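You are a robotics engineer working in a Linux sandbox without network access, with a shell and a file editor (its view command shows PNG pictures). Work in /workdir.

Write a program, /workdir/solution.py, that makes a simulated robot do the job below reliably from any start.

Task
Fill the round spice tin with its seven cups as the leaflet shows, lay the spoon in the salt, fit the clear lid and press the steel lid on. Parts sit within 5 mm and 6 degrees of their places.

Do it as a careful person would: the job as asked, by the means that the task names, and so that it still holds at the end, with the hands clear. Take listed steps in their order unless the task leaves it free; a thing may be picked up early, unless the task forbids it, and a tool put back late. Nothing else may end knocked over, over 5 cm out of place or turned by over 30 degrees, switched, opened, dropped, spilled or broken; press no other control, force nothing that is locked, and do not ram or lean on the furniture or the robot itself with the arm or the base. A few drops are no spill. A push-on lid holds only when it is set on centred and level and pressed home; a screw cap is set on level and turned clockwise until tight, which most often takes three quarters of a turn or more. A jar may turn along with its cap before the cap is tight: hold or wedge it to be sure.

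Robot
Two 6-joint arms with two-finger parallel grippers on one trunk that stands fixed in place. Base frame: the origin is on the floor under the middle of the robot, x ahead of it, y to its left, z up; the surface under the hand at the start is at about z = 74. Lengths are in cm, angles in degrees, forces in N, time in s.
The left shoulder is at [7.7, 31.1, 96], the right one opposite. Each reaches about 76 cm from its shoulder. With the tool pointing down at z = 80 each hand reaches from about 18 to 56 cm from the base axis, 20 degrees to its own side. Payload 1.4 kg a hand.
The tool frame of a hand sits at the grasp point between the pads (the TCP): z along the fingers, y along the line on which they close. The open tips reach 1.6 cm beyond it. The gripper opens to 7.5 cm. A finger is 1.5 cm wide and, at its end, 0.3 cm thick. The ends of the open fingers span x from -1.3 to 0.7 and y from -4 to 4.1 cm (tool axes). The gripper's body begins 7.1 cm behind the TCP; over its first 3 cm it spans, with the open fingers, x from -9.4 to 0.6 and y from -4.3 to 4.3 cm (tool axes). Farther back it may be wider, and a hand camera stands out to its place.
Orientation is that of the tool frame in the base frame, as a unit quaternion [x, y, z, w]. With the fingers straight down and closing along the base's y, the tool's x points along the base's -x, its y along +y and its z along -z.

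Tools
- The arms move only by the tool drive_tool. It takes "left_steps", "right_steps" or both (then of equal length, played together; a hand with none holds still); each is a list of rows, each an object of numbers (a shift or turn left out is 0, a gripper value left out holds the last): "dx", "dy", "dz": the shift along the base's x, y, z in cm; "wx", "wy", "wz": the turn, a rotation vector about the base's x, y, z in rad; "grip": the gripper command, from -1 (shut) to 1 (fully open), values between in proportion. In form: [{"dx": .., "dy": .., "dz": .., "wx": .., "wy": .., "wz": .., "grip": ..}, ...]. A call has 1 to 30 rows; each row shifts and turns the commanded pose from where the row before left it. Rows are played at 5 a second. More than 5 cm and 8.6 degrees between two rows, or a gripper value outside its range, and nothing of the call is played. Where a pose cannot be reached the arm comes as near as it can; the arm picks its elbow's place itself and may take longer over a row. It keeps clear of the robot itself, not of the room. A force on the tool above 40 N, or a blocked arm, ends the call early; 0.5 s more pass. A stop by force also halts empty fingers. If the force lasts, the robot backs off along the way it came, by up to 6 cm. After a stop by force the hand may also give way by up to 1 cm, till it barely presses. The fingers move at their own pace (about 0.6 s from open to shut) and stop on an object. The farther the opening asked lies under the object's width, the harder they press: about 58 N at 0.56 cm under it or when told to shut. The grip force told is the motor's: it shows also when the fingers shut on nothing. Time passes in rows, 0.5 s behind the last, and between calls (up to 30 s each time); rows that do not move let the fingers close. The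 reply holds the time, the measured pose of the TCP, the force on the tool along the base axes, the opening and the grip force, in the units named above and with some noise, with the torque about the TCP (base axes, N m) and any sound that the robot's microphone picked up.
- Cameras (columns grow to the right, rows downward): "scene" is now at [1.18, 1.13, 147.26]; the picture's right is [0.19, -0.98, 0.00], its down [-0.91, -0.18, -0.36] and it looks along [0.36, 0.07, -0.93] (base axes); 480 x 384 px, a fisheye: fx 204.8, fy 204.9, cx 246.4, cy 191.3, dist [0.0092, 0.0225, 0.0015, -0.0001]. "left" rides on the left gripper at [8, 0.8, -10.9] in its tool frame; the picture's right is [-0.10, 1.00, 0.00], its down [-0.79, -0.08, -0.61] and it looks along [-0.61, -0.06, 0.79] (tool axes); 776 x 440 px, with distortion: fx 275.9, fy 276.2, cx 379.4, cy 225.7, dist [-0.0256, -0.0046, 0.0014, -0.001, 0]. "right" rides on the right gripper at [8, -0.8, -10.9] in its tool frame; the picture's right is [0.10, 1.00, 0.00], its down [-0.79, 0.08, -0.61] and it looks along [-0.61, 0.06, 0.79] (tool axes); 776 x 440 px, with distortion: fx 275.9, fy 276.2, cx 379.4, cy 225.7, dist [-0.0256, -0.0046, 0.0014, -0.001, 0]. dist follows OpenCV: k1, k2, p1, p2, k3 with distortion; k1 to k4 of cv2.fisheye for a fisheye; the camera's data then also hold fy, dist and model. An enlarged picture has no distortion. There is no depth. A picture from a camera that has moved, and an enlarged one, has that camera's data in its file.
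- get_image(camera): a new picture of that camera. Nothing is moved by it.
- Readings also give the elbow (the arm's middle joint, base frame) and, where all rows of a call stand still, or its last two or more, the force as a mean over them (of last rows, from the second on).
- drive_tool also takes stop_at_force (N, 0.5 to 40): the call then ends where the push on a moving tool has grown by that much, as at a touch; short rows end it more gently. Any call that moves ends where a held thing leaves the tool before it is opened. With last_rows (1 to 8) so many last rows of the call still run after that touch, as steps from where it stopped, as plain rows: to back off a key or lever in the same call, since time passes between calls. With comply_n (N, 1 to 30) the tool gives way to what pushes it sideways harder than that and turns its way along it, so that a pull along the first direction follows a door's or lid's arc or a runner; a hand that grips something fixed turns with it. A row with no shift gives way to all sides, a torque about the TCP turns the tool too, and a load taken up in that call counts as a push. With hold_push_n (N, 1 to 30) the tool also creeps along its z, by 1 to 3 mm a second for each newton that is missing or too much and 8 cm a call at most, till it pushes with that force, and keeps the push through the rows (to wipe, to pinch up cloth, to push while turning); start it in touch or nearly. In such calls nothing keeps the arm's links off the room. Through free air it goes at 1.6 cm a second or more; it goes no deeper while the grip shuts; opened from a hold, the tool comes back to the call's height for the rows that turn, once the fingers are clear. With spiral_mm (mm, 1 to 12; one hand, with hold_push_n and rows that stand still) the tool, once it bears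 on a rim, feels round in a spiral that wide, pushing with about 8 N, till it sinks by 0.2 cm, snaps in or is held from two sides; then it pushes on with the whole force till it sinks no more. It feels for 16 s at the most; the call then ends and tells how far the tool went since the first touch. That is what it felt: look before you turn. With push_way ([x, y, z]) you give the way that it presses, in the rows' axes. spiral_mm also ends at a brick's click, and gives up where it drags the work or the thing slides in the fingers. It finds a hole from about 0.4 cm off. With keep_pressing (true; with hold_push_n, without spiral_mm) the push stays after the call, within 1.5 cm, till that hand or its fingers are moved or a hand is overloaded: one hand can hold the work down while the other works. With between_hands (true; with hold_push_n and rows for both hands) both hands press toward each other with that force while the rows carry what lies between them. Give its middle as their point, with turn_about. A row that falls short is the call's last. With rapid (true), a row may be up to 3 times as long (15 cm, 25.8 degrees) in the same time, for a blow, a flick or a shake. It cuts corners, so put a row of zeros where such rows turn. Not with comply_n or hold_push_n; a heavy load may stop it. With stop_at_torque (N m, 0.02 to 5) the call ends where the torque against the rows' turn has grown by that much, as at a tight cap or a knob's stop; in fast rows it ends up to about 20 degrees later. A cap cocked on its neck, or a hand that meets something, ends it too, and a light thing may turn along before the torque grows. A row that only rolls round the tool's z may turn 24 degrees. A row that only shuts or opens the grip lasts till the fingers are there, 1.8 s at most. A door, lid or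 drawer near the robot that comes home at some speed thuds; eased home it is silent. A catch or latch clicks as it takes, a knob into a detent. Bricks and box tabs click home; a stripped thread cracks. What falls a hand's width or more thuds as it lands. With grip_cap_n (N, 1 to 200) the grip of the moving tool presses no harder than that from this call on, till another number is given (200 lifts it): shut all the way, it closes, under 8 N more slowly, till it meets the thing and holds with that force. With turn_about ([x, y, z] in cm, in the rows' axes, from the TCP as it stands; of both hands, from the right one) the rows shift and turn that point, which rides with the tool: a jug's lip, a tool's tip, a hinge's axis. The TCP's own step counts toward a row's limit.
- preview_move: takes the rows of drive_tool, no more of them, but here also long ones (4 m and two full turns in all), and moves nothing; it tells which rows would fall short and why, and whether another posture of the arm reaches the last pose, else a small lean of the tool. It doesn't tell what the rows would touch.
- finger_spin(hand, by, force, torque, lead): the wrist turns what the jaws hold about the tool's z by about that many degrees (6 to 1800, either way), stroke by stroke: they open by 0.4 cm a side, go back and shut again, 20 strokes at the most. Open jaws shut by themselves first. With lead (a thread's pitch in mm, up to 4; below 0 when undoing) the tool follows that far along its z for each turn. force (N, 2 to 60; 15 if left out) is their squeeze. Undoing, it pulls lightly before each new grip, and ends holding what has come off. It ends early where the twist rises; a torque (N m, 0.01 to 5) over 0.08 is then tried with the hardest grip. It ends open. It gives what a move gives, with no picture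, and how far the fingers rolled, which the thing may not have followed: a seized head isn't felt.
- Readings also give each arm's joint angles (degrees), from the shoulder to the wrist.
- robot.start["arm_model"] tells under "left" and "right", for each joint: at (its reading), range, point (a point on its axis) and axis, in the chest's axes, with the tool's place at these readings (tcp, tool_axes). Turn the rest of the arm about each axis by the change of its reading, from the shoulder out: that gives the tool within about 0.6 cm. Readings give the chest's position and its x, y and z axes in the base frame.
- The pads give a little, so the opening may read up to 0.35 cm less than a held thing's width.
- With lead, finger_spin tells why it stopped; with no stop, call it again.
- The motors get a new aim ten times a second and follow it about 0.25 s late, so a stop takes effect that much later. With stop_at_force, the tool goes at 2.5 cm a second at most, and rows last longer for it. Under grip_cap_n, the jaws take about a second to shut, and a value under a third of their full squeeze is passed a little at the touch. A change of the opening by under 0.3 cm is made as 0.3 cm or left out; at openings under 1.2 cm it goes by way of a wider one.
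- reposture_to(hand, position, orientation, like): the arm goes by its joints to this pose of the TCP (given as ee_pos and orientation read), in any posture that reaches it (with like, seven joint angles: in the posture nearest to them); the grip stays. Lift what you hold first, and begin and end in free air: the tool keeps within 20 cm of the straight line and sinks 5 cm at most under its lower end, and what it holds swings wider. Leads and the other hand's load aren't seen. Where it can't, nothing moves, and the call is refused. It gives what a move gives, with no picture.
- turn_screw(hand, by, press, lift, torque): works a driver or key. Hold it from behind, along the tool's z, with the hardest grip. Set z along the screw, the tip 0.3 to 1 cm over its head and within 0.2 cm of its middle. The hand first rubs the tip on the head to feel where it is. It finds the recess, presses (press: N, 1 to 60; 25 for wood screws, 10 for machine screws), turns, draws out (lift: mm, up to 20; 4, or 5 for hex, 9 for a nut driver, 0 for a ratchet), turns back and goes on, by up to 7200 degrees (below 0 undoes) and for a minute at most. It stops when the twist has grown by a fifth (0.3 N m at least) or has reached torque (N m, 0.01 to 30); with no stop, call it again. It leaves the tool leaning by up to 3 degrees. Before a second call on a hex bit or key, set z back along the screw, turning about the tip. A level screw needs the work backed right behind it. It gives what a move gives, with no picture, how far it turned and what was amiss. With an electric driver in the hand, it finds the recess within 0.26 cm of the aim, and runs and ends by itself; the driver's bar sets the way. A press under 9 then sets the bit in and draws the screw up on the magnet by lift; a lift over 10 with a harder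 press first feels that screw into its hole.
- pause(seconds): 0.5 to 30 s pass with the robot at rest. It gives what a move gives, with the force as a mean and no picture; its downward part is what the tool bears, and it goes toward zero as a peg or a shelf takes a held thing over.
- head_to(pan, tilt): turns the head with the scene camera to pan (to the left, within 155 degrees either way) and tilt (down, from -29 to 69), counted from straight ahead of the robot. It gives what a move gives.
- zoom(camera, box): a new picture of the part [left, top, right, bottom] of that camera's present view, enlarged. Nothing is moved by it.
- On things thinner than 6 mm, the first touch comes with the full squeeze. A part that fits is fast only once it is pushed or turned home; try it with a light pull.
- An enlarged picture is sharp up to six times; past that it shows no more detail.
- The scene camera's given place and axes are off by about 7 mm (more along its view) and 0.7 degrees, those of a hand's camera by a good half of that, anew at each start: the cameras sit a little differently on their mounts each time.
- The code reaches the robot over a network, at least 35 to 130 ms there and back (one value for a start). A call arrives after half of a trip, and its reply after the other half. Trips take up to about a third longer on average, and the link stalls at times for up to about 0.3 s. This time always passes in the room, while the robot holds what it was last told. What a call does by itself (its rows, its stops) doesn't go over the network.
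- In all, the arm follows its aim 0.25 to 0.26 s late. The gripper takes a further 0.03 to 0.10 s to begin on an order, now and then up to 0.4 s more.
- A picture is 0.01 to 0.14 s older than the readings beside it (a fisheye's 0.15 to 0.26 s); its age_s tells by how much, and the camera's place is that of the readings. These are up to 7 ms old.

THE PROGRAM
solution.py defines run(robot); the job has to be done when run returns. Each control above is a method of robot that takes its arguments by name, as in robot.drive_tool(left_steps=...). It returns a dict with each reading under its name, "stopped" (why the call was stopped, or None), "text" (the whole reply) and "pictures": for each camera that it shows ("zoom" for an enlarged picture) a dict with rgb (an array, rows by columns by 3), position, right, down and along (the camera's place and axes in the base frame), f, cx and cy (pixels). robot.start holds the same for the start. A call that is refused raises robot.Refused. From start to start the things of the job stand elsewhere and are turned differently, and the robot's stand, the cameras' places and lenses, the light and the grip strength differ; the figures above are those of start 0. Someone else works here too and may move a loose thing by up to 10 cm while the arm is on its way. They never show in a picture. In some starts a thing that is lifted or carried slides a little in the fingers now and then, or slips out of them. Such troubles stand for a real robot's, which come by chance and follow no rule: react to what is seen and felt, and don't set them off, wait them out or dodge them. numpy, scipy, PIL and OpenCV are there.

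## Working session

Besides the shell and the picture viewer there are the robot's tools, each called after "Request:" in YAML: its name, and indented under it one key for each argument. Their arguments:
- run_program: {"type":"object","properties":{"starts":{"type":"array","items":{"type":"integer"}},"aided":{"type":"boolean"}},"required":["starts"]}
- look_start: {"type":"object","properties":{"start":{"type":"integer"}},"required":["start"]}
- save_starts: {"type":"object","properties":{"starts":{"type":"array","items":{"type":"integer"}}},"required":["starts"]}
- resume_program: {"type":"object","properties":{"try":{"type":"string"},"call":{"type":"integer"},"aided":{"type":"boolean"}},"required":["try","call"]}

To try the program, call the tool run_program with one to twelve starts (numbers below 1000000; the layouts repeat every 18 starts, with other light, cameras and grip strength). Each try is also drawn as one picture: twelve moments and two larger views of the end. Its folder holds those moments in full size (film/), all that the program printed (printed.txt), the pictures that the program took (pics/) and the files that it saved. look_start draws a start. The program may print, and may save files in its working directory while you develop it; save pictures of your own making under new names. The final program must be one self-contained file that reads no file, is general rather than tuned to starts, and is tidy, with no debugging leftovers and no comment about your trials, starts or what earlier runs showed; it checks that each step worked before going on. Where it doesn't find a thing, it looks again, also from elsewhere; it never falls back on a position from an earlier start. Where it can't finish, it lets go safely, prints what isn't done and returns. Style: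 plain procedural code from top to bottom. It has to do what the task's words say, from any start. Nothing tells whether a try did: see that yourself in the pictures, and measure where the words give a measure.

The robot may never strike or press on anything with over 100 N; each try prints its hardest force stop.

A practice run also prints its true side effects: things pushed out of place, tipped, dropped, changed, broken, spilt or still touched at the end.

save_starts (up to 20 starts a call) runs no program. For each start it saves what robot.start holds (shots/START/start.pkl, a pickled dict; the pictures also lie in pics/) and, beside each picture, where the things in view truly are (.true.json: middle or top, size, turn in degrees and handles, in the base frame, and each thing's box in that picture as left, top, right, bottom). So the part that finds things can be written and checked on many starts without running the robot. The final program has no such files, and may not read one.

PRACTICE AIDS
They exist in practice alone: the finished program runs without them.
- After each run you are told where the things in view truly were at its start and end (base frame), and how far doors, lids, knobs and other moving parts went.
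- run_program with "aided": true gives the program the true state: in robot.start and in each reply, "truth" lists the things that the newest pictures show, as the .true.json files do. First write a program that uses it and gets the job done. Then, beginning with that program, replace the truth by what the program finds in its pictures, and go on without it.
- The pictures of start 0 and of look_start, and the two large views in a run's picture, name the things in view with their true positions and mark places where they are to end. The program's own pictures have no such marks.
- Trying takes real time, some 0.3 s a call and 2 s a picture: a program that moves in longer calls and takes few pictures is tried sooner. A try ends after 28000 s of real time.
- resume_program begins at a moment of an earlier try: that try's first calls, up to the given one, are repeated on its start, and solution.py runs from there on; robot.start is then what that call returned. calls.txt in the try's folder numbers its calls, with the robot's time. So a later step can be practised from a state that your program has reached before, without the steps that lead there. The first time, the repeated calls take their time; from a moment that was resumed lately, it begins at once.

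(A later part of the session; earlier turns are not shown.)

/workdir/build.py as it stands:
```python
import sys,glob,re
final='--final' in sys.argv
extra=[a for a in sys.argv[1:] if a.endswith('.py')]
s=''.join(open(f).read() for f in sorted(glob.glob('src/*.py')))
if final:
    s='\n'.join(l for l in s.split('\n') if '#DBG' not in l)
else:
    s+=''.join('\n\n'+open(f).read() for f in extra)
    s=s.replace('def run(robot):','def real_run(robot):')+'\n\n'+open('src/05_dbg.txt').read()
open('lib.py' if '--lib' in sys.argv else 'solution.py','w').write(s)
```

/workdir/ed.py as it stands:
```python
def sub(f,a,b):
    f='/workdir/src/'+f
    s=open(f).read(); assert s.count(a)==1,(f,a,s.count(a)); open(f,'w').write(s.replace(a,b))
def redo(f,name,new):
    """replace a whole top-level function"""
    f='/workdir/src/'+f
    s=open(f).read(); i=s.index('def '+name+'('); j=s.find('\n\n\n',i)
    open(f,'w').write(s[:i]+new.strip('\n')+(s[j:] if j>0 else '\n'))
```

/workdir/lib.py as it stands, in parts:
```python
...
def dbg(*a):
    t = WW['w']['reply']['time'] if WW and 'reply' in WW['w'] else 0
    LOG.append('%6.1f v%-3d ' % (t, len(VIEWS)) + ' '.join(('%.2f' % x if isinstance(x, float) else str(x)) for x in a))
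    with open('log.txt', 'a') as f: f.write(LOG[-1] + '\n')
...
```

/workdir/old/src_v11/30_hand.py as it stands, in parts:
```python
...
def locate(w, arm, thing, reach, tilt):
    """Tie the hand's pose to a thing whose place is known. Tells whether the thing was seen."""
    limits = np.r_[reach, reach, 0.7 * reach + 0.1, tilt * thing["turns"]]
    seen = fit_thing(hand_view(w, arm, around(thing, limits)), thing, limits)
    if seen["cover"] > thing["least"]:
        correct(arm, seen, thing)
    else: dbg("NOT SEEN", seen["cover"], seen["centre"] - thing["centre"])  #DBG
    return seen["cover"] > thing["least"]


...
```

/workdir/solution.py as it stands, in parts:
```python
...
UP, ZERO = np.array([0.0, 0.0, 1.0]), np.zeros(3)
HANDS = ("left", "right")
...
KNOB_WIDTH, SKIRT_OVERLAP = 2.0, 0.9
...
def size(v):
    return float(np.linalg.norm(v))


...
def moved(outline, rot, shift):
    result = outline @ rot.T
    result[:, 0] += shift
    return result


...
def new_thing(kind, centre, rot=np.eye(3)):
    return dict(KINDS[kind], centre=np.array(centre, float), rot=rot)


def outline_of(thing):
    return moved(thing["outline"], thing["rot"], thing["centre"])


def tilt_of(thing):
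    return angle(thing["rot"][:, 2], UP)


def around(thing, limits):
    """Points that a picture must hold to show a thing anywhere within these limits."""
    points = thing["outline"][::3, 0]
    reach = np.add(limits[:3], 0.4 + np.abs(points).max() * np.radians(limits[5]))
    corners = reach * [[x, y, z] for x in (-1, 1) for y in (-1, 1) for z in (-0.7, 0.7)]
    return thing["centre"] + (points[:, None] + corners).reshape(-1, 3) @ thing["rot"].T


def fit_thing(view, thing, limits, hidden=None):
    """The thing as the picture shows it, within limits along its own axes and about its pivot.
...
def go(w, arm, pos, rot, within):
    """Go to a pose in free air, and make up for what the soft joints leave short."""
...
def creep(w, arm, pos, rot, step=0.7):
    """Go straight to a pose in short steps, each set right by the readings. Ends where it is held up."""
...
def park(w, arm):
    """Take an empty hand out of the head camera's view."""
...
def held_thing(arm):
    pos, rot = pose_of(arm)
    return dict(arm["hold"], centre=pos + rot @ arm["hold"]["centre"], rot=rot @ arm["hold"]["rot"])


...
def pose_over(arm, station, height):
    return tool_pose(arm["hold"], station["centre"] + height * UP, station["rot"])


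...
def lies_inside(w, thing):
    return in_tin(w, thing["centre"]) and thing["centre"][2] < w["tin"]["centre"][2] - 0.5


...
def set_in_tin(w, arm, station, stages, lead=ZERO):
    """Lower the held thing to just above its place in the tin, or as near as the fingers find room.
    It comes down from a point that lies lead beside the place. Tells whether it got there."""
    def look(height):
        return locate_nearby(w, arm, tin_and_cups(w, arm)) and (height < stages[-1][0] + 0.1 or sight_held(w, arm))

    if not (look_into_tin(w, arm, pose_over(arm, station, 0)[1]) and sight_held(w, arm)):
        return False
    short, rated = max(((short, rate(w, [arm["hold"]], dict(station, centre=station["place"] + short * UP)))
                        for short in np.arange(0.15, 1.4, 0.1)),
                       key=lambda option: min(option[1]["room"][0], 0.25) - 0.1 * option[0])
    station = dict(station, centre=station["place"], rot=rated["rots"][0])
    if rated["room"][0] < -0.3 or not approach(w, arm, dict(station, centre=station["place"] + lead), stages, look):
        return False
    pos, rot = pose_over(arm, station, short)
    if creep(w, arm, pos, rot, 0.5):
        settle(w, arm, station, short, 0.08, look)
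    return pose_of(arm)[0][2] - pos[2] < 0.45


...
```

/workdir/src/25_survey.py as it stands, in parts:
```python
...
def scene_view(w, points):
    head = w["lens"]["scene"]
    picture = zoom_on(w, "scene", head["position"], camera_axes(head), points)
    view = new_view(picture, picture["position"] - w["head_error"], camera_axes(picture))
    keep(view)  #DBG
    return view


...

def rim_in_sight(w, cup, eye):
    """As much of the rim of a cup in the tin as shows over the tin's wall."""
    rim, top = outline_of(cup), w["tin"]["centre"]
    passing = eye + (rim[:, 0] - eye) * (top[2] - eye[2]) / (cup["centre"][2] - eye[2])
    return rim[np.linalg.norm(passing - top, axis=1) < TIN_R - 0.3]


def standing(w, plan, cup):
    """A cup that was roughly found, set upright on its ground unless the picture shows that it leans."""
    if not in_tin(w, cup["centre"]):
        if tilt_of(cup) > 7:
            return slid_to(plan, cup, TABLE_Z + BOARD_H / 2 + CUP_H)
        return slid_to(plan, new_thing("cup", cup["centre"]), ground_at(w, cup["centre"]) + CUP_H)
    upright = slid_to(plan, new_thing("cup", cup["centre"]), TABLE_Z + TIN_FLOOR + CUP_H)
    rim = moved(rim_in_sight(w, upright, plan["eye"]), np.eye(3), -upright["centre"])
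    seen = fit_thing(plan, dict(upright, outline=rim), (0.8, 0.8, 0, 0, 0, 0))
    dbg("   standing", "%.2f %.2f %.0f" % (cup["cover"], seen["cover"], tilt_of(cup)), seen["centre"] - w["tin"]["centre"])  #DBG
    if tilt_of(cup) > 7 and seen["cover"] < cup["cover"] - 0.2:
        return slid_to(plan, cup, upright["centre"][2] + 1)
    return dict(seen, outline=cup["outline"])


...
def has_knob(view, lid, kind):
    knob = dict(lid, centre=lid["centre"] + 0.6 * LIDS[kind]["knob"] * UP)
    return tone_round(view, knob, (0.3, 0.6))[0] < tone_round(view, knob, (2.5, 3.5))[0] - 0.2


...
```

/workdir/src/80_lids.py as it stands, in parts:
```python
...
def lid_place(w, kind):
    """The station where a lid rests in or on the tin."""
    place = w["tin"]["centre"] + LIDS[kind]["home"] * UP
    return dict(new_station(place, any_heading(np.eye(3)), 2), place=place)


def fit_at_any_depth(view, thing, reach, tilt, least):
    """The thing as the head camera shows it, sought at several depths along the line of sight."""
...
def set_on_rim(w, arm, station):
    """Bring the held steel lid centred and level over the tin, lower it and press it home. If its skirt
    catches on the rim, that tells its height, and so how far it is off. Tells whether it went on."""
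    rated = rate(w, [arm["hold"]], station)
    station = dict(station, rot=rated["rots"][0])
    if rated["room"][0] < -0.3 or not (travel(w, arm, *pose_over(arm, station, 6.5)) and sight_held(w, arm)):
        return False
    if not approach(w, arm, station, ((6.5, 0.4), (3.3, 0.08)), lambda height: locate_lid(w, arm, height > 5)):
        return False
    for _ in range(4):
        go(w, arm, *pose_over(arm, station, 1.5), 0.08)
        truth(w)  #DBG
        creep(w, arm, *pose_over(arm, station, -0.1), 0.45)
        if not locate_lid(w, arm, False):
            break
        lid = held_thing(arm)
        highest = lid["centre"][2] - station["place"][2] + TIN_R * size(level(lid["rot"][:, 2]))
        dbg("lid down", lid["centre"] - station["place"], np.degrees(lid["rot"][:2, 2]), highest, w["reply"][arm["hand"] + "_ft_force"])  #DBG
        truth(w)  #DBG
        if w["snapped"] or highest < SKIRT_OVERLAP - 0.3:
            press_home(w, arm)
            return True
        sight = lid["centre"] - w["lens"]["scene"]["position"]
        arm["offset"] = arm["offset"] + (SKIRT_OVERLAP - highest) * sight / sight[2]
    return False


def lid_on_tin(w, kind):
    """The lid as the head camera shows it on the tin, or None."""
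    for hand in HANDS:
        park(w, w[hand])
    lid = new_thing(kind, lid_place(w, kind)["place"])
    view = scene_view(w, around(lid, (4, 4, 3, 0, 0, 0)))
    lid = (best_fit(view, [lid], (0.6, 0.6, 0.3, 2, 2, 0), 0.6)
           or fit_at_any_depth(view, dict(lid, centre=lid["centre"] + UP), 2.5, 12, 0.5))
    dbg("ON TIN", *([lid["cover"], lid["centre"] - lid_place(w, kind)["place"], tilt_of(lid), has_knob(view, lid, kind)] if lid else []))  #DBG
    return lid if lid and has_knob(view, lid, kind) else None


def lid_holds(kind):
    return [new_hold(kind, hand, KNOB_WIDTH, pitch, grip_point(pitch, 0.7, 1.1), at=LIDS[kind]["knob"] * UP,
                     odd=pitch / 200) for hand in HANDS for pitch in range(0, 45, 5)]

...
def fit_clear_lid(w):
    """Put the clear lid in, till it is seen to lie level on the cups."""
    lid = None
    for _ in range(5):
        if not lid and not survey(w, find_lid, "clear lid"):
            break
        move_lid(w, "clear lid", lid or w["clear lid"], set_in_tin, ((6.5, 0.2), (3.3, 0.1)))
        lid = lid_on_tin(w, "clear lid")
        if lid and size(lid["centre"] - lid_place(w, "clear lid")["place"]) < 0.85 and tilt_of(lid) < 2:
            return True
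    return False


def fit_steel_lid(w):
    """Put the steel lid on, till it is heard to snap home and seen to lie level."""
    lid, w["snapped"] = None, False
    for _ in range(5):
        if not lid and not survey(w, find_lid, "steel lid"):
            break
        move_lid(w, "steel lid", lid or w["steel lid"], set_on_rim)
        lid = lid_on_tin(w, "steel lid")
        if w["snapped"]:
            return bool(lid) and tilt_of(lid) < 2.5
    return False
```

```bash
cd /workdir; for f in runs/0[345]*/log.txt; do grep "ON TIN" $f | tail -1 | sed -E "s/.*ON TIN//" | tr -d '[]' | sed "s|$| $f|"; done | sort -n | head -8;  for f in runs/0[345]*/log.txt; do grep "ON TIN" $f | tail -1 | sed -E "s/.*ON TIN//" | tr -d '[]' | sed "s|$| $f|"; done | sort -k5 -n -r | head -5; awk '$1>=1128 && $1<=1132' runs/057_start90061/calls.txt
```

```text
 0.85  0.09 -0.03 -0.38 0.83 True runs/046_start90035/log.txt
 0.86  0.07 -0.01 -0.3  0.77 True runs/034_start89/log.txt
 0.87 -0.08  0.05 -0.12 0.49 True runs/030_start59/log.txt
 0.87 -0.19  0.04  0.05 0.80 True runs/034_start83/log.txt
 0.88 -0.03  0.02 -0.12 0.35 True runs/046_start90040/log.txt
 0.89  0.07  0.03 -0.28 0.50 True runs/046_start90031/log.txt
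 0.89  0.08  0.03 -0.29 0.54 True runs/047_start90049/log.txt
 0.89 -0.03  0.02 -0.17 0.56 True runs/038_start90013/log.txt
 0.93 -0.15  0.1   0.03 0.84 True runs/030_start55/log.txt
 0.85  0.09 -0.03 -0.38 0.83 True runs/046_start90035/log.txt
 0.87 -0.19  0.04  0.05 0.80 True runs/034_start83/log.txt
 0.90 -0.32  0.1   0.27 0.78 True runs/030_start67/log.txt
 0.89 -0.06  0.08  0.31 0.77 True runs/031_start67/log.txt
1128 1351.6 s drive_tool
1129 1358.1 s drive_tool
1130 1359.9 s drive_tool
1131 1359.9 s zoom
1132 1360.0 s zoom
```

```bash
cd /workdir; python3 - <<'E'
from ed import *
sub('25_survey.py','''def standing(w, plan, cup):''','''def fit_in_tin(w, view, thing, reach, depth):
    """A thing that lies level in the tin, as the part of its rim that is in sight shows it."""
    rim = moved(rim_in_sight(w, thing, view["eye"]), np.eye(3), -thing["centre"])
    return dict(fit_thing(view, dict(thing, outline=rim), (reach, reach, depth, 0, 0, 0)), outline=thing["outline"])


def standing(w, plan, cup):''')
sub('25_survey.py','''    rim = moved(rim_in_sight(w, upright, plan["eye"]), np.eye(3), -upright["centre"])
    seen = fit_thing(plan, dict(upright, outline=rim), (0.8, 0.8, 0, 0, 0, 0))
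''','''    seen = fit_in_tin(w, plan, upright, 0.8, 0)
''')
sub('25_survey.py','''    return dict(seen, outline=cup["outline"])
''','''    return seen
''')
sub('25_survey.py','''"""As much of the rim of a cup in the tin as shows over the tin's wall."""
    rim, top = outline_of(cup), w["tin"]["centre"]
    passing = eye + (rim[:, 0] - eye) * (top[2] - eye[2]) / (cup["centre"][2] - eye[2])''','''"""As much of the rim of a thing in the tin as shows over the tin's wall."""
    rim, top = outline_of(thing), w["tin"]["centre"]
    passing = eye + (rim[:, 0] - eye) * (top[2] - eye[2]) / (thing["centre"][2] - eye[2])''')
sub('25_survey.py','def rim_in_sight(w, cup, eye):','def rim_in_sight(w, thing, eye):')
redo('80_lids.py','lid_on_tin','''
def lid_on_tin(w, kind):
    """The lid as the head camera shows it on the tin, and whether it is "seated" there; or None."""
    for hand in HANDS:
        park(w, w[hand])
    home = new_thing(kind, lid_place(w, kind)["place"])
    view = scene_view(w, around(home, (4, 4, 3, 0, 0, 0)))
    lid = fit_in_tin(w, view, home, 0.4, 0.2) if lies_inside(w, home) else fit_thing(view, home, (0.6, 0.6, 0.3, 2, 2, 0))
    seated = lid["cover"] > 0.7
    dbg("SEATED?", lid["cover"], lid["centre"] - home["centre"])  #DBG
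    if not seated:
        lid = fit_at_any_depth(view, dict(home, centre=home["centre"] + UP), 2.5, 12, 0.5)
    dbg("ON TIN", *([lid["cover"], lid["centre"] - lid_place(w, kind)["place"], tilt_of(lid), has_knob(view, lid, kind)] if lid else []))  #DBG
    return dict(lid, seated=seated) if lid and has_knob(view, lid, kind) else None
''')
sub('80_lids.py','''        if lid and size(lid["centre"] - lid_place(w, "clear lid")["place"]) < 0.85 and tilt_of(lid) < 2:''','''        if lid and lid["seated"]:''')
sub('80_lids.py','''            return bool(lid) and tilt_of(lid) < 2.5''','''            return bool(lid and lid["seated"])''')
E
python3 build.py; awk 'length>120' solution.py | grep -v DBG
python3 - <<'E'
s=open('/workdir/solution.py').read()
a='''    pos, rot = pose_over(arm, station, short)
    if creep(w, arm, pos, rot, 0.5):
'''
assert s.count(a)==1
s=s.replace(a,'''    if arm["hold"]["width"] == KNOB_WIDTH and OFFS:
        station = dict(station, centre=station["centre"] + OFFS.pop(0))
        go(w, arm, *pose_over(arm, station, 3.0), 0.1)
        creep(w, arm, *pose_over(arm, station, 1.8), 0.5)
        return True
'''+a)+'\nOFFS=[np.array(o) for o in ([-0.9,0.4,0],[0.9,-0.4,0],[0.4,0.8,0])]\n'
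open('/workdir/solution.py','w').write(s)
E
```

```text
    lid = fit_in_tin(w, view, home, 0.4, 0.2) if lies_inside(w, home) else fit_thing(view, home, (0.6, 0.6, 0.3, 2, 2, 0))
    d['jpg'] = cv2.imencode('.jpg', view['rgb'], [cv2.IMWRITE_JPEG_QUALITY, 93, cv2.IMWRITE_JPEG_SAMPLING_FACTOR, cv2.IMWRITE_JPEG_SAMPLING_FACTOR_444])[1]
MODEL = {'left': {'at': [-33.03, 5.07, 0.0, 101.58, 72.81, 90.42, -33.05], 'range': [[-148.0, 173.0], [-88.0, 118.0], [0.0, 0.0], [2.0, 175.0], [-88.0, 88.0], [2.0, 178.0], [-118.0, 118.0]], 'point': [[6.0, 30.0, -4.09], [7.68, 31.09, 0.0], [7.68, 31.09, 0.0], [9.63, 32.36, 26.3], [30.75, 46.09, 25.02], [34.12, 48.28, 17.66], [30.83, 46.17, 14.09]], 'axis': [[0.0, 0.0, -1.0], [-0.545, 0.8384, 0.0], [0.0, 0.0, 0.0], [-0.545, 0.8384, 0.0], [-0.545, 0.8384, 0.0], [0.8384, 0.545, 0.0094], [-0.0039, -0.0112, 0.9999]], 'slides': [False, False, False, False, False, False, False], 'tcp': [26.48, 46.32, 0.98], 'tool_axes': [[-1.0, 0.0003, -0.0039], [0.0003, 0.9999, 0.0112], [0.0039, 0.0112, -0.9999]]}, 'right': {'at': [31.77, 17.0, 0.0, 87.02, 75.86, 89.55, 31.88], 'range': [[-148.0, 173.0], [-88.0, 118.0], [0.0, 0.0], [2.0, 175.0], [-88.0, 88.0], [2.0, 178.0], [-118.0, 118.0]], 'point': [[6.0, -30.0, -4.09], [7.7, -28.94, 0.0], [7.7, -28.94, 0.0], [14.26, -24.88, 25.25], [35.71, -11.6, 25.13], [39.08, -9.52, 17.74], [35.71, -11.57, 14.2]], 'axis': [[0.0, 0.0, 1.0], [-0.5265, 0.8502, 0.0], [0.0, 0.0, 0.0], [-0.5265, 0.8502, 0.0], [-0.5265, 0.8502, 0.0], [-0.8502, -0.5265, -0.002], [-0.0025, 0.0078, -1.0]], 'slides': [False, False, False, False, False, False, False], 'tcp': [31.28, -11.46, 1.11], 'tool_axes': [[-1.0, 0.0019, 0.0025], [0.002, 1.0, 0.0078], [-0.0025, 0.0078, -1.0]]}}
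```

Request:
resume_program:
  try: "057_start90061"
  call: 1130
  aided: true

```text
start 90061: the program ran to its end; ended at 1748 s after 365 calls; force stops 0; side effects: none; picture: runs/058_start90061/film.png
truly, at the start (base frame, cm): round spice tin middle [50.5, -23.7, 77.4], turned -90.0 degrees; salt cup middle [49.9, -0.6, 76.8], turned -90.0 degrees; turmeric cup middle [38.6, 10.6, 76.8], turned -172.0 degrees; chilli cup middle [70.3, 12.7, 76.0], turned -151.0 degrees; fennel cup middle [63.2, 1.5, 76.8], turned -180.0 degrees; mustard cup middle [38.2, 21.0, 76.8], turned -169.0 degrees; coriander cup middle [50.4, 12.9, 76.8], turned -56.0 degrees; cumin cup middle [58.9, 8.4, 76.8], turned -90.0 degrees; little spice spoon middle [43.1, -4.7, 75.2], turned -128.0 degrees; clear inner lid middle [41.9, -71.8, 75.5], turned 173.0 degrees; spice tin lid middle [53.1, -49.2, 76.1], turned 21.0 degrees; grey drying mat middle [52.5, -56.7, 74.2], turned -92.0 degrees; square beech board middle [49.9, 8.4, 74.4], turned -90.0 degrees
truly, at the end (base frame, cm): round spice tin middle [50.7, -23.7, 77.4], turned -90.0 degrees; spice tin lid middle [50.7, -23.7, 81.4], turned 52.0 degrees; grey drying mat middle [52.5, -56.7, 74.2], turned -92.0 degrees
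Done.
```

```bash
cd /workdir; grep -B1 "SEATED\|ON TIN\|====\|HELD UP\|NOT SEEN" runs/058_start90061/log.txt | grep -v "^--" | cut -c1-150;  grep -B12 "SEATED" runs/058_start90061/log.txt | grep truth | cut -c1-150
```

```text
1367.1 v3   SURVEY [ 49.74 -22.76  80.8 ] 0.81 sal [ 0.01 -0.07] 0.62 fen [0.03 0.16] 0.91 chi [-0.21  0.22] 0.96 tur [ 0.07 -0.01] 0.88 cum [-0.09 -0
1367.1 v3   ==== chilli cup right pitch 35 yaw 0 w 4.0 [0.11 0.   1.03] room 0.60 [ 52.39 -17.57  78.3 ] 45 -> [ 52.6 -17.8  78.3] 45 TIN
1453.2 v12  SURVEY [ 49.77 -23.35  80.8 ] 0.78 sal [0.06 0.01] 0.63 fen [0.08 0.23] 0.93 chi [ 0.08 -0.  ] 0.95 tur [0.11 0.11] 0.96 cum [-0.01 -0.1 ]
1453.2 v12  ==== mustard cup right pitch 15 yaw 0 w 4.0 [-0.02  0.    0.92] room 0.60 [ 44.32 -23.38  78.3 ] -5 -> [ 44.04 -23.35  78.3 ] -5 TIN
1487.6 v17     truth [ 44.37 -23.65  78.3 ] 1 110.00 tin [50.5, -23.7, 77.4]
1487.6 v18  NOT SEEN 0.44 [-0.09  0.03  0.06] 6.39
1492.1 v19  go 4 [ 0.01 -0.02 -0.01] 0.02
1492.1 v20  NOT SEEN 0.43 [-0.19  0.07  0.15] 6.53
1496.6 v21  go 4 [-0.04  0.01 -0.03] 0.05
1496.6 v22  NOT SEEN 0.43 [-0.03 -0.09  0.02] 6.61
1520.2 v26  SURVEY [ 49.54 -23.13  80.8 ] 0.80 sal [ 0.01 -0.07] 0.62 fen [0.03 0.14] 0.94 chi [ 0.03 -0.13] 0.96 tur [ 0.05 -0.  ] 0.90 cum [-0.08 -0
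1520.2 v27  ==== clear inner lid right pitch 25 yaw 0 w 2.0 [0.25 0.   2.14] room 0.60 [ 40.78 -71.08  75.3 ] -50 -> [ 49.8  -23.38  78.7 ] -35 TIN
1578.4 v40    creep [-0.08  0.06 -0.59] [-0.4  0.4  4.2]
1578.4 v40  HELD UP 0.60
1593.3 v40  gap 7.50 7.46 0.10 [-0.1, -0.4, 0.3]
1593.3 v41  SEATED? 0.78 [-0.1   0.16  0.24]
1593.3 v41  ON TIN 0.78 [-0.1   0.16  0.24] 0.00 True
1593.3 v42  ==== spice tin lid right pitch 20 yaw 0 w 2.0 [0.22 0.   2.21] room 0.60 [ 51.98 -48.57  75.87] -20 -> [ 49.69 -23.23  81.25] 10 TIN
1646.9 v53    creep [-0.09 -0.02 -0.53] [ 0.4 -1.   1.9]
1646.9 v53  HELD UP 1.32
1662.2 v55    creep [-0.1   0.02 -0.62] [ 1.2 -0.9  4.7]
1662.2 v55  HELD UP 1.50
1702.7 v61    creep [ 0.   -0.05 -0.54] [-1.7 -1.5  3.6]
1702.7 v61  HELD UP 1.36
1720.6 v63    creep [ 0.25 -0.02 -0.48] [-4.1  0.2  3.9]
1720.6 v63  HELD UP 0.91
1748.2 v64  gap 7.50 7.49 0.00 [0.0, -0.4, 0.0]
1748.2 v65  SEATED? 0.92 [-0.22  0.21  0.36]
1748.2 v65  ON TIN 0.92 [-0.22  0.21  0.36] 0.90 True
1580.6 v40     truth [ 49.9  -23.48  78.65] 0 -176.00 tin [50.5, -23.7, 77.4]
1585.0 v40     truth [ 49.9  -23.48  78.65] 0 -176.00 tin [50.5, -23.7, 77.4]
1734.3 v64     truth [ 49.7  -23.24  81.15] 0 52.00 tin [50.7, -23.7, 77.4]
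1736.1 v64     truth [ 49.7  -23.24  81.15] 0 52.00 tin [50.7, -23.7, 77.4]
1739.9 v64     truth [ 49.7  -23.24  81.15] 0 52.00 tin [50.7, -23.7, 77.4]
```

```bash
cd /workdir; awk '$1>=1593' runs/058_start90061/log.txt | grep -v "creep\| go \|reach" | cut -c1-170; grep -c "SURVEY FAILED" runs/058_start90061/log.txt; awk '$1<=1530' runs/058_start90061/log.txt | grep  "SURVEY\|cups \|flat" | cut -c1-260
```

```text
1593.3 v40  gap 7.50 7.46 0.10 [-0.1, -0.4, 0.3]
1593.3 v41  SEATED? 0.78 [-0.1   0.16  0.24]
1593.3 v41  ON TIN 0.78 [-0.1   0.16  0.24] 0.00 True
1593.3 v42  ==== spice tin lid right pitch 20 yaw 0 w 2.0 [0.22 0.   2.21] room 0.60 [ 51.98 -48.57  75.87] -20 -> [ 49.69 -23.23  81.25] 10 TIN
1600.2 v43  fingers right [ 0.21 -0.17 -0.01] [0.56]
1600.2 v44     fix [-0.19  0.24  0.05] [ 1.37  0.21 -0.01] cover 0.89
1603.5 v44  gap 5.00 5.08 0.00 [-2.2, 0.4, -0.2]
1606.7 v45     fix [ 0.04  0.23 -0.03] [-0.09  0.07  0.  ] cover 0.86
1606.7 v45  stage 3.50 0.24 est [ 52.09 -48.38  79.47]
1606.7 v45     truth [ 52.29 -48.73  75.85] 0 21.00 tin [50.5, -23.7, 77.4]
1609.2 v46     fix [ 0.01  0.04 -0.  ] [ 0.05  0.   -0.  ] cover 0.81
1609.2 v46  stage 1.60 0.12 est [ 52.02 -48.48  77.32]
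1609.2 v46     truth [ 52.29 -48.73  75.85] 0 21.00 tin [50.5, -23.7, 77.4]
1614.6 v46  gap 0 2.08 45.40 [-0.6, 0.6, 1.2]
1614.6 v46     truth [ 52.29 -48.73  75.85] 0 21.00 tin [50.5, -23.7, 77.4]
1621.2 v46     truth [ 52.29 -48.93  80.35] 0 22.00 tin [50.5, -23.7, 77.4]
1621.2 v47     held [-0.07 -0.01  0.03] [-0.18 -0.13  0.  ] cover 0.84 2.08
1625.1 v48     held [0.02 0.   0.  ] [-0.15 -0.2   0.  ] cover 0.77 2.08
1626.3 v49  lid seen 0.75 tin 0.42 [-0.08  0.09  0.  ]
1626.3 v49     fix [-0.46 -0.01  0.95] [ 0.52  0.5  -0.  ] cover 0.77
1626.3 v49  stage 6.50 0.66 est [ 49.08 -23.32  88.45]
1626.3 v49     truth [ 49.59 -23.53  87.55] 0 51.00 tin [50.5, -23.7, 77.4]
1629.1 v50  lid seen 0.75 tin 0.47 [-0.02 -0.04 -0.  ]
1629.1 v50     fix [ 0.22 -0.09 -0.39] [ 0.43 -0.22  0.  ] cover 0.77
1629.1 v50  stage 6.50 0.39 est [ 50.08 -23.33  87.6 ]
1629.1 v50     truth [ 50.39 -23.43  87.15] 1 51.00 tin [50.5, -23.7, 77.4]
1636.4 v51  lid seen 0.78 tin 0.45 [-0.06 -0.01 -0.  ]
1636.4 v51     fix [-0.03  0.06 -0.05] [-0.01  0.28  0.  ] cover 0.77
1636.4 v51  stage 3.30 0.18 est [ 49.66 -23.05  84.5 ]
1636.4 v51     truth [ 49.99 -23.23  84.05] 1 51.00 tin [50.5, -23.7, 77.4]
1638.3 v52  lid seen 0.78 tin 0.45 [-0.06 -0.04  0.  ]
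1638.3 v52     fix [-0.08  0.16  0.05] [ 0.06  0.14 -0.  ] cover 0.77
1638.3 v52  stage 3.30 0.15 est [ 49.61 -23.1   84.49]
1638.3 v52     truth [ 49.99 -23.23  83.95] 1 51.00 tin [50.5, -23.7, 77.4]
1640.2 v53  lid seen 0.78 tin 0.45 [-0.04 -0.03  0.  ]
1640.2 v53     fix [ 0.09 -0.03 -0.09] [-0.15 -0.31 -0.  ] cover 0.77
1640.2 v53  stage 3.30 0.08 est [ 49.76 -23.21  84.46]
1640.2 v53     truth [ 50.09 -23.33  84.05] 1 52.00 tin [50.5, -23.7, 77.4]
1645.0 v53     truth [ 49.99 -23.43  82.35] 1 51.00 tin [50.5, -23.7, 77.4]
1646.9 v53  HELD UP 1.32
1646.9 v54  lid seen 0.74 tin 0.35 [1.1  0.01 0.  ]
1646.9 v54     fix [-0.18  0.02  0.24] [0.3  1.06 0.01] cover 0.77
1646.9 v54  lid down [-0.09  0.02  1.45] [ 0.96 -0.86] 1.65 [0.4, -1.0, 1.9]
1646.9 v54     truth [ 50.09 -23.43  82.15] 0 51.00 tin [50.5, -23.7, 77.4]
1650.7 v54     truth [ 49.59 -23.13  82.85] 1 52.00 tin [50.5, -23.7, 77.4]
1654.5 v55  lid seen 0.76 tin 0.32 [ 0.23  0.43 -0.  ]
1654.5 v55     fix [-0.33  0.27  0.53] [-0.34 -0.99 -0.  ] cover 0.77
1654.5 v55  lid down [-0.28  0.2   0.52] [-1.05  0.28] 0.69 [-2.4, -0.9, -1.1]
1654.5 v55     truth [ 49.69 -23.23  81.45] 1 51.00 tin [50.5, -23.7, 77.4]
1660.3 v55     truth [ 50.29 -23.73  82.25] 1 51.00 tin [50.5, -23.7, 77.4]
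1662.2 v55  HELD UP 1.50
1662.2 v56  lid seen 0.77 tin 0.45 [ 0.06  0.06 -0.  ]
1662.2 v56     fix [ 0.01 -0.21 -0.02] [0.6  1.24 0.  ] cover 0.77
1662.2 v56  lid down [ 0.2  -0.23  1.37] [ 0.81 -0.8 ] 1.55 [1.2, -0.9, 4.7]
1662.2 v56     truth [ 50.29 -23.73  82.15] 0 51.00 tin [50.5, -23.7, 77.4]
1667.8 v56     truth [ 49.59 -23.03  82.85] 1 51.00 tin [50.5, -23.7, 77.4]
1671.6 v57  lid seen 0.76 tin 0.34 [ 0.07  0.47 -0.  ]
1671.6 v57     fix [-0.47  0.33  0.6 ] [-0.17 -0.12 -0.  ] cover 0.77
1671.6 v57  lid down [-0.4   0.26  0.62] [-0.32  0.32] 0.69 [0.6, -0.1, 0.2]
1671.6 v57     truth [ 49.69 -23.23  81.35] 1 52.00 tin [50.5, -23.7, 77.4]
1682.4 v58  TIN AGAIN [ 0.02 -0.01  0.  ]
1688.3 v59     held [0.01 0.01 0.  ] [0.39 0.7  0.  ] cover 0.75 2.08
1689.4 v60  lid seen 0.77 tin 0.45 [-0.05 -0.06 -0.  ]
1689.4 v60     fix [ 0.25 -0.18 -0.26] [-0.18 -1.2  -0.  ] cover 0.75
1689.4 v60  stage 6.50 0.32 est [ 49.93 -23.46  87.45]
1689.4 v60     truth [ 50.3  -23.64  86.95] 2 51.00 tin [50.5, -23.7, 77.4]
1695.3 v61  lid seen 0.79 tin 0.45 [-0.06 -0.03  0.  ]
1695.3 v61     fix [-0.06 -0.    0.04] [-0.12  0.12  0.  ] cover 0.75
1695.3 v61  stage 3.30 0.05 est [ 49.66 -23.24  84.46]
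1695.3 v61     truth [ 50.1  -23.44  83.95] 1 51.00 tin [50.5, -23.7, 77.4]
1700.8 v61     truth [ 50.1  -23.34  82.25] 1 52.00 tin [50.5, -23.7, 77.4]
1702.7 v61  HELD UP 1.36
1702.7 v62  lid seen 0.76 tin 0.36 [1.06 0.1  0.  ]
1702.7 v62     fix [ 0.08  0.05 -0.06] [0.15 1.03 0.  ] cover 0.75
1702.7 v62  lid down [0.09 0.12 1.2 ] [ 0.8  -0.59] 1.36 [-1.7, -1.5, 3.6]
1702.7 v62     truth [ 50.1  -23.34  82.05] 0 52.00 tin [50.5, -23.7, 77.4]
1708.4 v62     truth [ 49.6  -23.24  82.95] 1 52.00 tin [50.5, -23.7, 77.4]
1712.2 v63  lid seen 0.78 tin 0.35 [0.05 0.42 0.  ]
1712.2 v63     fix [-0.45  0.15  0.56] [-0.06  0.21  0.  ] cover 0.75
1712.2 v63  lid down [-0.4   0.21  0.61] [ 0.16 -0.03] 0.63 [0.4, -0.6, 1.3]
1712.2 v63     truth [ 49.7  -23.24  81.35] 1 52.00 tin [50.5, -23.7, 77.4]
1717.8 v63     truth [ 49.9  -23.24  81.75] 1 52.00 tin [50.5, -23.7, 77.4]
1720.6 v63  HELD UP 0.91
1720.6 v64  lid seen 0.79 tin 0.37 [0.16 0.4  0.  ]
1720.6 v64     fix [ 0.13  0.13 -0.33] [0.18 0.17 0.  ] cover 0.75
1720.6 v64  lid down [-0.21  0.17  0.42] [ 0.47 -0.56] 0.53 [-4.1, 0.2, 3.9]
1720.6 v64     truth [ 49.8  -23.24  81.25] 0 52.00 tin [50.6, -23.7, 77.4]
1724.8 v64  HEARD  snap
1724.8 v64  PRESS 8 [-2.7, 0.6, 8.0] [-0.28  0.17  0.76]
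1728.2 v64  PRESS 12 [-2.5, 1.1, 13.1] [-0.25  0.16  0.71]
1734.3 v64  PRESS 2 [-6.6, -0.7, 3.9] [-0.17  0.17  0.77]
1734.3 v64     truth [ 49.7  -23.24  81.15] 0 52.00 tin [50.7, -23.7, 77.4]
1736.1 v64  gap 4.00 3.99 0.00 [-1.7, -0.1, 0.6]
1736.1 v64     truth [ 49.7  -23.24  81.15] 0 52.00 tin [50.7, -23.7, 77.4]
1739.9 v64     truth [ 49.7  -23.24  81.15] 0 52.00 tin [50.7, -23.7, 77.4]
1748.2 v64  gap 7.50 7.49 0.00 [0.0, -0.4, 0.0]
1748.2 v65  SEATED? 0.92 [-0.22  0.21  0.36]
1748.2 v65  ON TIN 0.92 [-0.22  0.21  0.36] 0.90 True
1748.2 v65  END mem 370 cpu 66.36
2
1367.1 v1   cups [0.14 0.15 0.07 0.11 0.09 0.06 0.16] [5 6 0 3 1 2 4] [0.63 0.73 0.96 0.97 1.   0.94 0.77] [-0.05  0.05  0.  ]
1367.1 v1   SURVEY FAILED
1367.1 v2   cups [0.15 0.15 0.12 0.1  0.09 0.01 0.15] [5 6 2 3 1 0 4] [0.66 0.71 0.97 0.96 1.   0.97 0.77] [-0.06  0.03  0.01]
1367.1 v2   SURVEY FAILED
1367.1 v3   cups [0.15 0.15 0.08 0.13 0.11 0.03 0.17] [5 6 0 3 2 1 4] [0.61 0.7  0.96 0.97 1.   0.93 0.79] [-0.07  0.03 -0.  ]
1367.1 v3   SURVEY [ 49.74 -22.76  80.8 ] 0.81 sal [ 0.01 -0.07] 0.62 fen [0.03 0.16] 0.91 chi [-0.21  0.22] 0.96 tur [ 0.07 -0.01] 0.88 cum [-0.09 -0.16] 0.99 cor [-0.07 -0.24] 0.83 mus [ 0.23 -0.11] 0.97
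1453.2 v12  cups [0.13 0.15 0.06 0.08 0.1  0.07 0.18] [4 6 0 2 1 3 5] [0.62 0.73 0.96 0.96 1.   0.94 0.8 ] [-0.04  0.05  0.01]
1453.2 v12  SURVEY [ 49.77 -23.35  80.8 ] 0.78 sal [0.06 0.01] 0.63 fen [0.08 0.23] 0.93 chi [ 0.08 -0.  ] 0.95 tur [0.11 0.11] 0.96 cum [-0.01 -0.1 ] 1.00 cor [ 0.01 -0.19] 0.91 mus [ 0.29 -0.03] 0.96
1520.2 v25  cups [0.14 0.14 0.05 0.09 0.1  0.08 0.17] [4 6 0 2 1 3 5] [0.63 0.77 0.96 0.96 1.   0.95 0.77] [-0.02  0.04  0.02]
1520.2 v25  SURVEY [ 49.77 -23.37  80.8 ] 0.76 sal [0.07 0.02] 0.64 fen [0.08 0.25] 0.93 chi [ 0.1 -0. ] 0.95 tur [0.11 0.11] 0.96 cum [-0.   -0.09] 1.00 cor [ 0.02 -0.19] 0.93 mus [0.19 0.04] 0.99
1520.2 v26  cups [0.14 0.15 0.06 0.06 0.1  0.08 0.16] [4 6 0 2 1 3 5] [0.62 0.76 0.96 0.96 1.   0.94 0.8 ] [-0.02  0.06  0.01]
1520.2 v26  flat? 0.74 [-0.03 -0.06  0.  ] -90.85
1520.2 v26  SURVEY [ 49.54 -23.13  80.8 ] 0.80 sal [ 0.01 -0.07] 0.62 fen [0.03 0.14] 0.94 chi [ 0.03 -0.13] 0.96 tur [ 0.05 -0.  ] 0.90 cum [-0.08 -0.15] 0.99 cor [-0.04 -0.25] 0.85 mus [ 0.16 -0.06] 1.00
```

```bash
cd /workdir; python3 - <<'E'
from ed import *
sub('80_lids.py','''    lid = fit_in_tin(w, view, home, 0.4, 0.2) if lies_inside(w, home) else fit_thing(view, home, (0.6, 0.6, 0.3, 2, 2, 0))
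''','''    lid = (fit_in_tin(w, view, home, 0.4, 0.2) if lies_inside(w, home)
           else fit_thing(view, home, (0.6, 0.6, 0.3, 2, 2, 0)))
''')
sub('80_lids.py','''    for _ in range(4):
        go(w, arm, *pose_over(arm, station, 1.5), 0.08)''','''    felt = ZERO
    for _ in range(4):
        go(w, arm, *pose_over(arm, station, 1.5), 0.08)''')
sub('80_lids.py','''            break
        lid = held_thing(arm)
''','''            break
        arm["offset"] = arm["offset"] + felt
        lid = held_thing(arm)
''')
sub('80_lids.py','''        arm["offset"] = arm["offset"] + (SKIRT_OVERLAP - highest) * sight / sight[2]
''','''        error = (SKIRT_OVERLAP - highest) * sight / sight[2]
        arm["offset"], felt = arm["offset"] + error, felt + error
''')
sub('80_lids.py','''    catches on the rim, that tells its height, and so how far it is off. Tells whether it went on."""''','''    catches on the rim, that tells its height, and so the camera's error. Tells whether it went on."""''')
E
python3 build.py
python3 - <<'E'
s=open('/workdir/solution.py').read()
a='''    pos, rot = pose_over(arm, station, short)
    if creep(w, arm, pos, rot, 0.5):
'''
assert s.count(a)==1
s=s.replace(a,'''    if arm["hold"]["width"] == KNOB_WIDTH and OFFS:
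        station = dict(station, centre=station["centre"] + OFFS.pop(0))
        go(w, arm, *pose_over(arm, station, 3.0), 0.1)
        creep(w, arm, *pose_over(arm, station, 1.8), 0.5)
        return True
'''+a)+'\nOFFS=[np.array(o) for o in ([-1.8,0.8,0],[1.8,-0.8,0],[0.8,1.6,0])]\n'
open('/workdir/solution.py','w').write(s)
E
awk '{print $1,$2,$4}' runs/058_start90061/calls.txt | awk '$2>=1518 && $2<=1522' | head -20
```

```text
1276 1518.3 drive_tool
1277 1520.2 drive_tool
1278 1520.3 zoom
1279 1520.3 zoom
1280 1520.4 zoom
1281 1520.5 zoom
1282 1520.5 zoom
1283 1520.6 zoom
1284 1520.6 zoom
1285 1520.7 zoom
```

Request:
resume_program:
  try: "058_start90061"
  call: 1277
  aided: true

```text
start 90061: the program ran to its end; ended at 1835 s after 290 calls; force stops 0; side effects: none; picture: runs/059_start90061/film.png
truly, at the start (base frame, cm): round spice tin middle [50.5, -23.7, 77.4], turned -90.0 degrees; salt cup middle [49.9, -0.6, 76.8], turned -90.0 degrees; turmeric cup middle [38.6, 10.6, 76.8], turned -172.0 degrees; chilli cup middle [70.3, 12.7, 76.0], turned -151.0 degrees; fennel cup middle [63.2, 1.5, 76.8], turned -180.0 degrees; mustard cup middle [38.2, 21.0, 76.8], turned -169.0 degrees; coriander cup middle [50.4, 12.9, 76.8], turned -56.0 degrees; cumin cup middle [58.9, 8.4, 76.8], turned -90.0 degrees; little spice spoon middle [43.1, -4.7, 75.2], turned -128.0 degrees; clear inner lid middle [41.9, -71.8, 75.5], turned 173.0 degrees; spice tin lid middle [53.1, -49.2, 76.1], turned 21.0 degrees; grey drying mat middle [52.5, -56.7, 74.2], turned -92.0 degrees; square beech board middle [49.9, 8.4, 74.4], turned -90.0 degrees
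truly, at the end (base frame, cm): round spice tin middle [50.6, -23.7, 77.4], turned -90.0 degrees; spice tin lid middle [50.6, -23.7, 81.4], turned 52.0 degrees; grey drying mat middle [52.5, -56.7, 74.2], turned -92.0 degrees
Done.
```

```bash
cd /workdir; grep -A0 "SEATED\|ON TIN\|====\|HELD UP\|NOT SEEN\|lid down\|PRESS" runs/059_start90061/log.txt | grep -v "^--" | cut -c1-150;  grep -B12 "SEATED" runs/059_start90061/log.txt | grep truth | cut -c1-150
```

```text
1527.3 v2   ==== coriander cup right pitch 10 yaw 0 w 4.0 [-0.05  0.    0.91] room 0.54 [ 46.63 -28.86  78.3 ] 60 -> [ 46.66 -28.58  78.3 ] 60 TIN
1609.0 v12  ==== coriander cup right pitch 10 yaw 0 w 4.0 [-0.05  0.    0.91] room 0.33 [ 46.   -27.95  78.3 ] 60 -> [ 46.68 -28.11  78.3 ] 60 TIN
1667.5 v23  ==== clear inner lid right pitch 25 yaw 0 w 2.0 [0.25 0.   2.14] room 0.60 [ 40.74 -71.04  74.87] -50 -> [ 49.55 -23.15  78.7 ] 10 TIN
1727.7 v36  HELD UP 0.65
1743.3 v37  SEATED? 0.90 [-0.26  0.18  0.26]
1743.3 v37  ON TIN 0.90 [-0.26  0.18  0.26] 0.00 True
1743.3 v38  ==== spice tin lid right pitch 20 yaw 0 w 2.0 [0.22 0.   2.21] room 0.60 [ 51.91 -48.52  75.96] -20 -> [ 49.68 -23.24  81.25] 10 TIN
1796.6 v49  HELD UP 1.18
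1796.6 v50  lid down [0.18 0.08 1.11] [ 2.3  -0.85] 1.49 [-1.9, -1.3, 4.1]
1806.2 v51  lid down [ 0.05  0.01 -0.09] [-0.17  0.49] -0.01 [-0.6, 0.1, 0.1]
1810.6 v51  PRESS 8 [0.5, -0.4, 8.1] [0.09 0.02 0.04]
1813.9 v51  PRESS 12 [-2.1, -0.1, 11.8] [ 0.09  0.02 -0.03]
1820.1 v51  PRESS 2 [-2.9, -1.1, 4.8] [0.1  0.04 0.05]
1835.1 v52  SEATED? 0.93 [-0.35  0.22  0.3 ]
1835.1 v52  ON TIN 0.93 [-0.35  0.22  0.3 ] 0.89 True
1729.8 v36     truth [ 47.95 -22.55  81.05] 12 -166.00 tin [50.5, -23.7, 77.4]
1734.3 v36     truth [ 49.65 -23.15  78.65] 0 -176.00 tin [50.5, -23.7, 77.4]
1820.1 v51     truth [ 49.68 -23.24  81.15] 0 52.00 tin [50.6, -23.7, 77.4]
1822.2 v51     truth [ 49.68 -23.24  81.15] 0 52.00 tin [50.6, -23.7, 77.4]
1826.7 v51     truth [ 49.68 -23.24  81.15] 0 52.00 tin [50.6, -23.7, 77.4]
```

```bash
cd /workdir; awk '$1<=1670' runs/059_start90061/log.txt | grep -v "creep\| go \|reach\|standing\|gap" | cut -c1-250
```

```text
1527.3 v1   cups [0.14 0.14 0.06 0.08 0.1  0.08 0.16] [4 6 0 2 1 3 5] [0.63 0.78 0.96 0.97 1.   0.95 0.79] [-0.02  0.05  0.01]
1527.3 v1   SURVEY FAILED
1527.3 v2   cups [0.13 0.15 0.08 0.09 0.09 0.07 0.17] [4 6 1 2 0 3 5] [0.65 0.71 0.97 0.96 1.   0.95 0.77] [-0.04  0.04  0.01]
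1527.3 v2   SURVEY [ 49.53 -23.62  80.8 ] 0.78 sal [-0.02 -0.07] 0.64 fen [-0.02  0.12] 0.93 chi [-0.02 -0.11] 0.97 tur [0.03 0.01] 0.92 cum [-0.09 -0.17] 1.00 cor [-0.03 -0.28] 0.87 mus [ 0.14 -0.07] 1.00
1527.3 v2   ==== coriander cup right pitch 10 yaw 0 w 4.0 [-0.05  0.    0.91] room 0.54 [ 46.63 -28.86  78.3 ] 60 -> [ 46.66 -28.58  78.3 ] 60 TIN
1552.5 v3      fix [-1.04 -0.21  0.03] [ 0.28  0.08 -0.53] cover 0.78
1552.5 v4   fingers right [ 0.18 -0.16  0.  ] [0.44]
1561.3 v5      fix [-0.01  0.4   0.01] [-0.25 -0.09 -0.05] cover 0.63
1561.3 v5   stage 4.40 0.33 est [ 46.58 -28.54  82.65]
1561.3 v5      truth [ 46.73 -28.92  78.3 ] 0 4.00 tin [50.5, -23.7, 77.4]
1564.5 v6      fix [ 0.01 -0.1  -0.03] [-0.05  0.04 -0.03] cover 0.62
1564.5 v6   stage 4.40 0.06 est [ 46.62 -28.84  82.84]
1564.5 v6      truth [ 46.73 -28.92  78.3 ] 0 4.00 tin [50.5, -23.7, 77.4]
1568.1 v7      fix [0.   0.17 0.04] [-0.01  0.06  0.12] cover 0.48
1568.1 v7   stage 1.70 0.09 est [ 46.58 -28.82  79.84]
1568.1 v7      truth [ 46.73 -28.92  78.3 ] 0 4.00 tin [50.5, -23.7, 77.4]
1572.9 v7      truth [ 46.73 -28.92  78.3 ] 0 4.00 tin [50.5, -23.7, 77.4]
1572.9 v8      fix [-0.03 -0.14  0.1 ] [-0.32  0.26  0.65] cover 0.46
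1572.9 v8   stage 0 0.47 est [ 46.74 -29.03  78.44]
1572.9 v8      truth [ 46.73 -28.92  78.3 ] 0 4.00 tin [50.5, -23.7, 77.4]
1578.1 v9      fix [ 0.07 -0.22  0.02] [-0.13 -0.04 -0.23] cover 0.46
1578.1 v9   stage 0 0.26 est [ 46.73 -28.83  78.43]
1578.1 v9      truth [ 46.73 -28.72  78.3 ] 0 3.00 tin [50.5, -23.7, 77.4]
1583.2 v10     fix [ 0.    0.07 -0.08] [ 0.23 -0.22 -0.66] cover 0.48
1583.2 v10  stage 0 0.19 est [ 46.72 -28.39  78.31]
1583.2 v10     truth [ 46.83 -28.42  78.3 ] 0 4.00 tin [50.5, -23.7, 77.4]
1588.3 v11     fix [-0.    0.15 -0.01] [ 0.05 -0.    0.18] cover 0.48
1588.3 v11  stage 0 0.21 est [ 46.76 -28.38  78.31]
1588.3 v11     truth [ 46.83 -28.42  78.3 ] 0 5.00 tin [50.5, -23.7, 77.4]
1593.3 v11     truth [ 46.53 -28.42  78.3 ] 0 4.00 tin [50.5, -23.7, 77.4]
1600.9 v11     truth [ 46.13 -28.42  78.3 ] 0 4.00 tin [50.5, -23.7, 77.4]
1609.0 v12  cups [0.13 0.13 0.05 0.07 0.1  0.09 0.12] [3 6 0 2 1 4 5] [0.64 0.76 0.96 0.98 1.   0.94 0.69] [-0.01  0.05  0.02]
1609.0 v12  SURVEY [ 49.55 -23.15  80.8 ] 0.80 sal [ 0.   -0.06] 0.61 fen [0.02 0.14] 0.92 chi [ 0.03 -0.13] 0.96 tur [0.06 0.  ] 0.88 cum [-0.08 -0.15] 0.99 cor [-0.68  0.15] 0.91 mus [0.07 0.05] 0.97
1609.0 v12  ==== coriander cup right pitch 10 yaw 0 w 4.0 [-0.05  0.    0.91] room 0.33 [ 46.   -27.95  78.3 ] 60 -> [ 46.68 -28.11  78.3 ] 60 TIN
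1621.3 v13     fix [-0.05  0.47  0.06] [ 0.21 -0.32 -0.77] cover 0.80
1621.3 v14  fingers right [ 0.19 -0.16 -0.01] [0.42]
1631.5 v15     fix [ 0.1   0.11 -0.07] [-0.33  0.11 -0.08] cover 0.63
1631.5 v15  stage 4.40 0.19 est [ 45.92 -27.8   82.48]
1631.5 v15     truth [ 46.15 -27.95  78.3 ] 0 4.00 tin [50.5, -23.7, 77.4]
1632.9 v16     fix [-0.02  0.12 -0.03] [-0.08  0.03  0.14] cover 0.63
1632.9 v16  stage 4.40 0.14 est [ 45.93 -27.85  82.58]
1632.9 v16     truth [ 46.15 -27.95  78.3 ] 0 4.00 tin [50.5, -23.7, 77.4]
1636.5 v17     fix [ 0.05 -0.05  0.03] [ 0.04  0.04 -0.16] cover 0.54
1636.5 v17  stage 1.70 0.12 est [ 45.96 -27.94  79.73]
1636.5 v17     truth [ 46.15 -27.95  78.3 ] 0 4.00 tin [50.5, -23.7, 77.4]
1641.5 v17     truth [ 46.15 -27.95  78.3 ] 0 4.00 tin [50.5, -23.7, 77.4]
1641.5 v18     fix [-0.02 -0.04  0.07] [-0.1   0.3   0.87] cover 0.49
1641.5 v18  stage 0 0.55 est [ 46.13 -28.01  78.44]
1641.5 v18     truth [ 46.15 -27.95  78.3 ] 0 4.00 tin [50.5, -23.7, 77.4]
1646.5 v19     fix [-0.   -0.01  0.02] [-0.01 -0.02 -0.16] cover 0.48
1646.5 v19  stage 0 0.16 est [ 46.54 -28.11  78.44]
1646.5 v19     truth [ 46.55 -28.05  78.3 ] 0 3.00 tin [50.5, -23.7, 77.4]
1649.8 v20     fix [ 0.03 -0.01  0.03] [ 0.02  0.01 -0.12] cover 0.47
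1649.8 v20  stage 0 0.08 est [ 46.62 -28.09  78.42]
1649.8 v20     truth [ 46.65 -28.05  78.3 ] 0 4.00 tin [50.5, -23.7, 77.4]
1651.9 v20     truth [ 47.15 -28.15  78.3 ] 1 5.00 tin [50.5, -23.7, 77.4]
1659.4 v20     truth [ 47.15 -28.15  78.3 ] 0 5.00 tin [50.5, -23.7, 77.4]
1667.5 v21  cups [0.14 0.14 0.04 0.05 0.15 0.09 0.14] [3 6 0 1 2 4 5] [0.62 0.77 0.96 0.98 0.96 0.94 0.76] [0.03 0.05 0.02]
1667.5 v21  SURVEY [ 49.76 -23.35  80.8 ] 0.75 sal [0.05 0.02] 0.60 fen [0.08 0.23] 0.91 chi [ 0.09 -0.02] 0.96 tur [0.11 0.1 ] 0.90 cum [ 0.05 -0.1 ] 0.96 cor [0.41 0.08] 0.91 mus [0.06 0.19] 0.96
1667.5 v22  cups [0.16 0.19 0.04 0.03 0.15 0.08 0.14] [4 6 0 1 2 3 5] [0.61 0.71 0.96 0.97 0.97 0.95 0.76] [0.03 0.05 0.01]
1667.5 v22  flat? 0.72 [-0.06 -0.02  0.03] -90.52
1667.5 v22  SURVEY [ 49.76 -23.36  80.8 ] 0.78 sal [0.06 0.02] 0.60 fen [0.07 0.23] 0.92 chi [ 0.09 -0.  ] 0.96 tur [0.1 0.1] 0.91 cum [ 0.03 -0.08] 0.96 cor [0.41 0.08] 0.90 mus [0.05 0.2 ] 0.98
1667.5 v23  ==== clear inner lid right pitch 25 yaw 0 w 2.0 [0.25 0.   2.14] room 0.60 [ 40.74 -71.04  74.87] -50 -> [ 49.55 -23.15  78.7 ] 10 TIN
```

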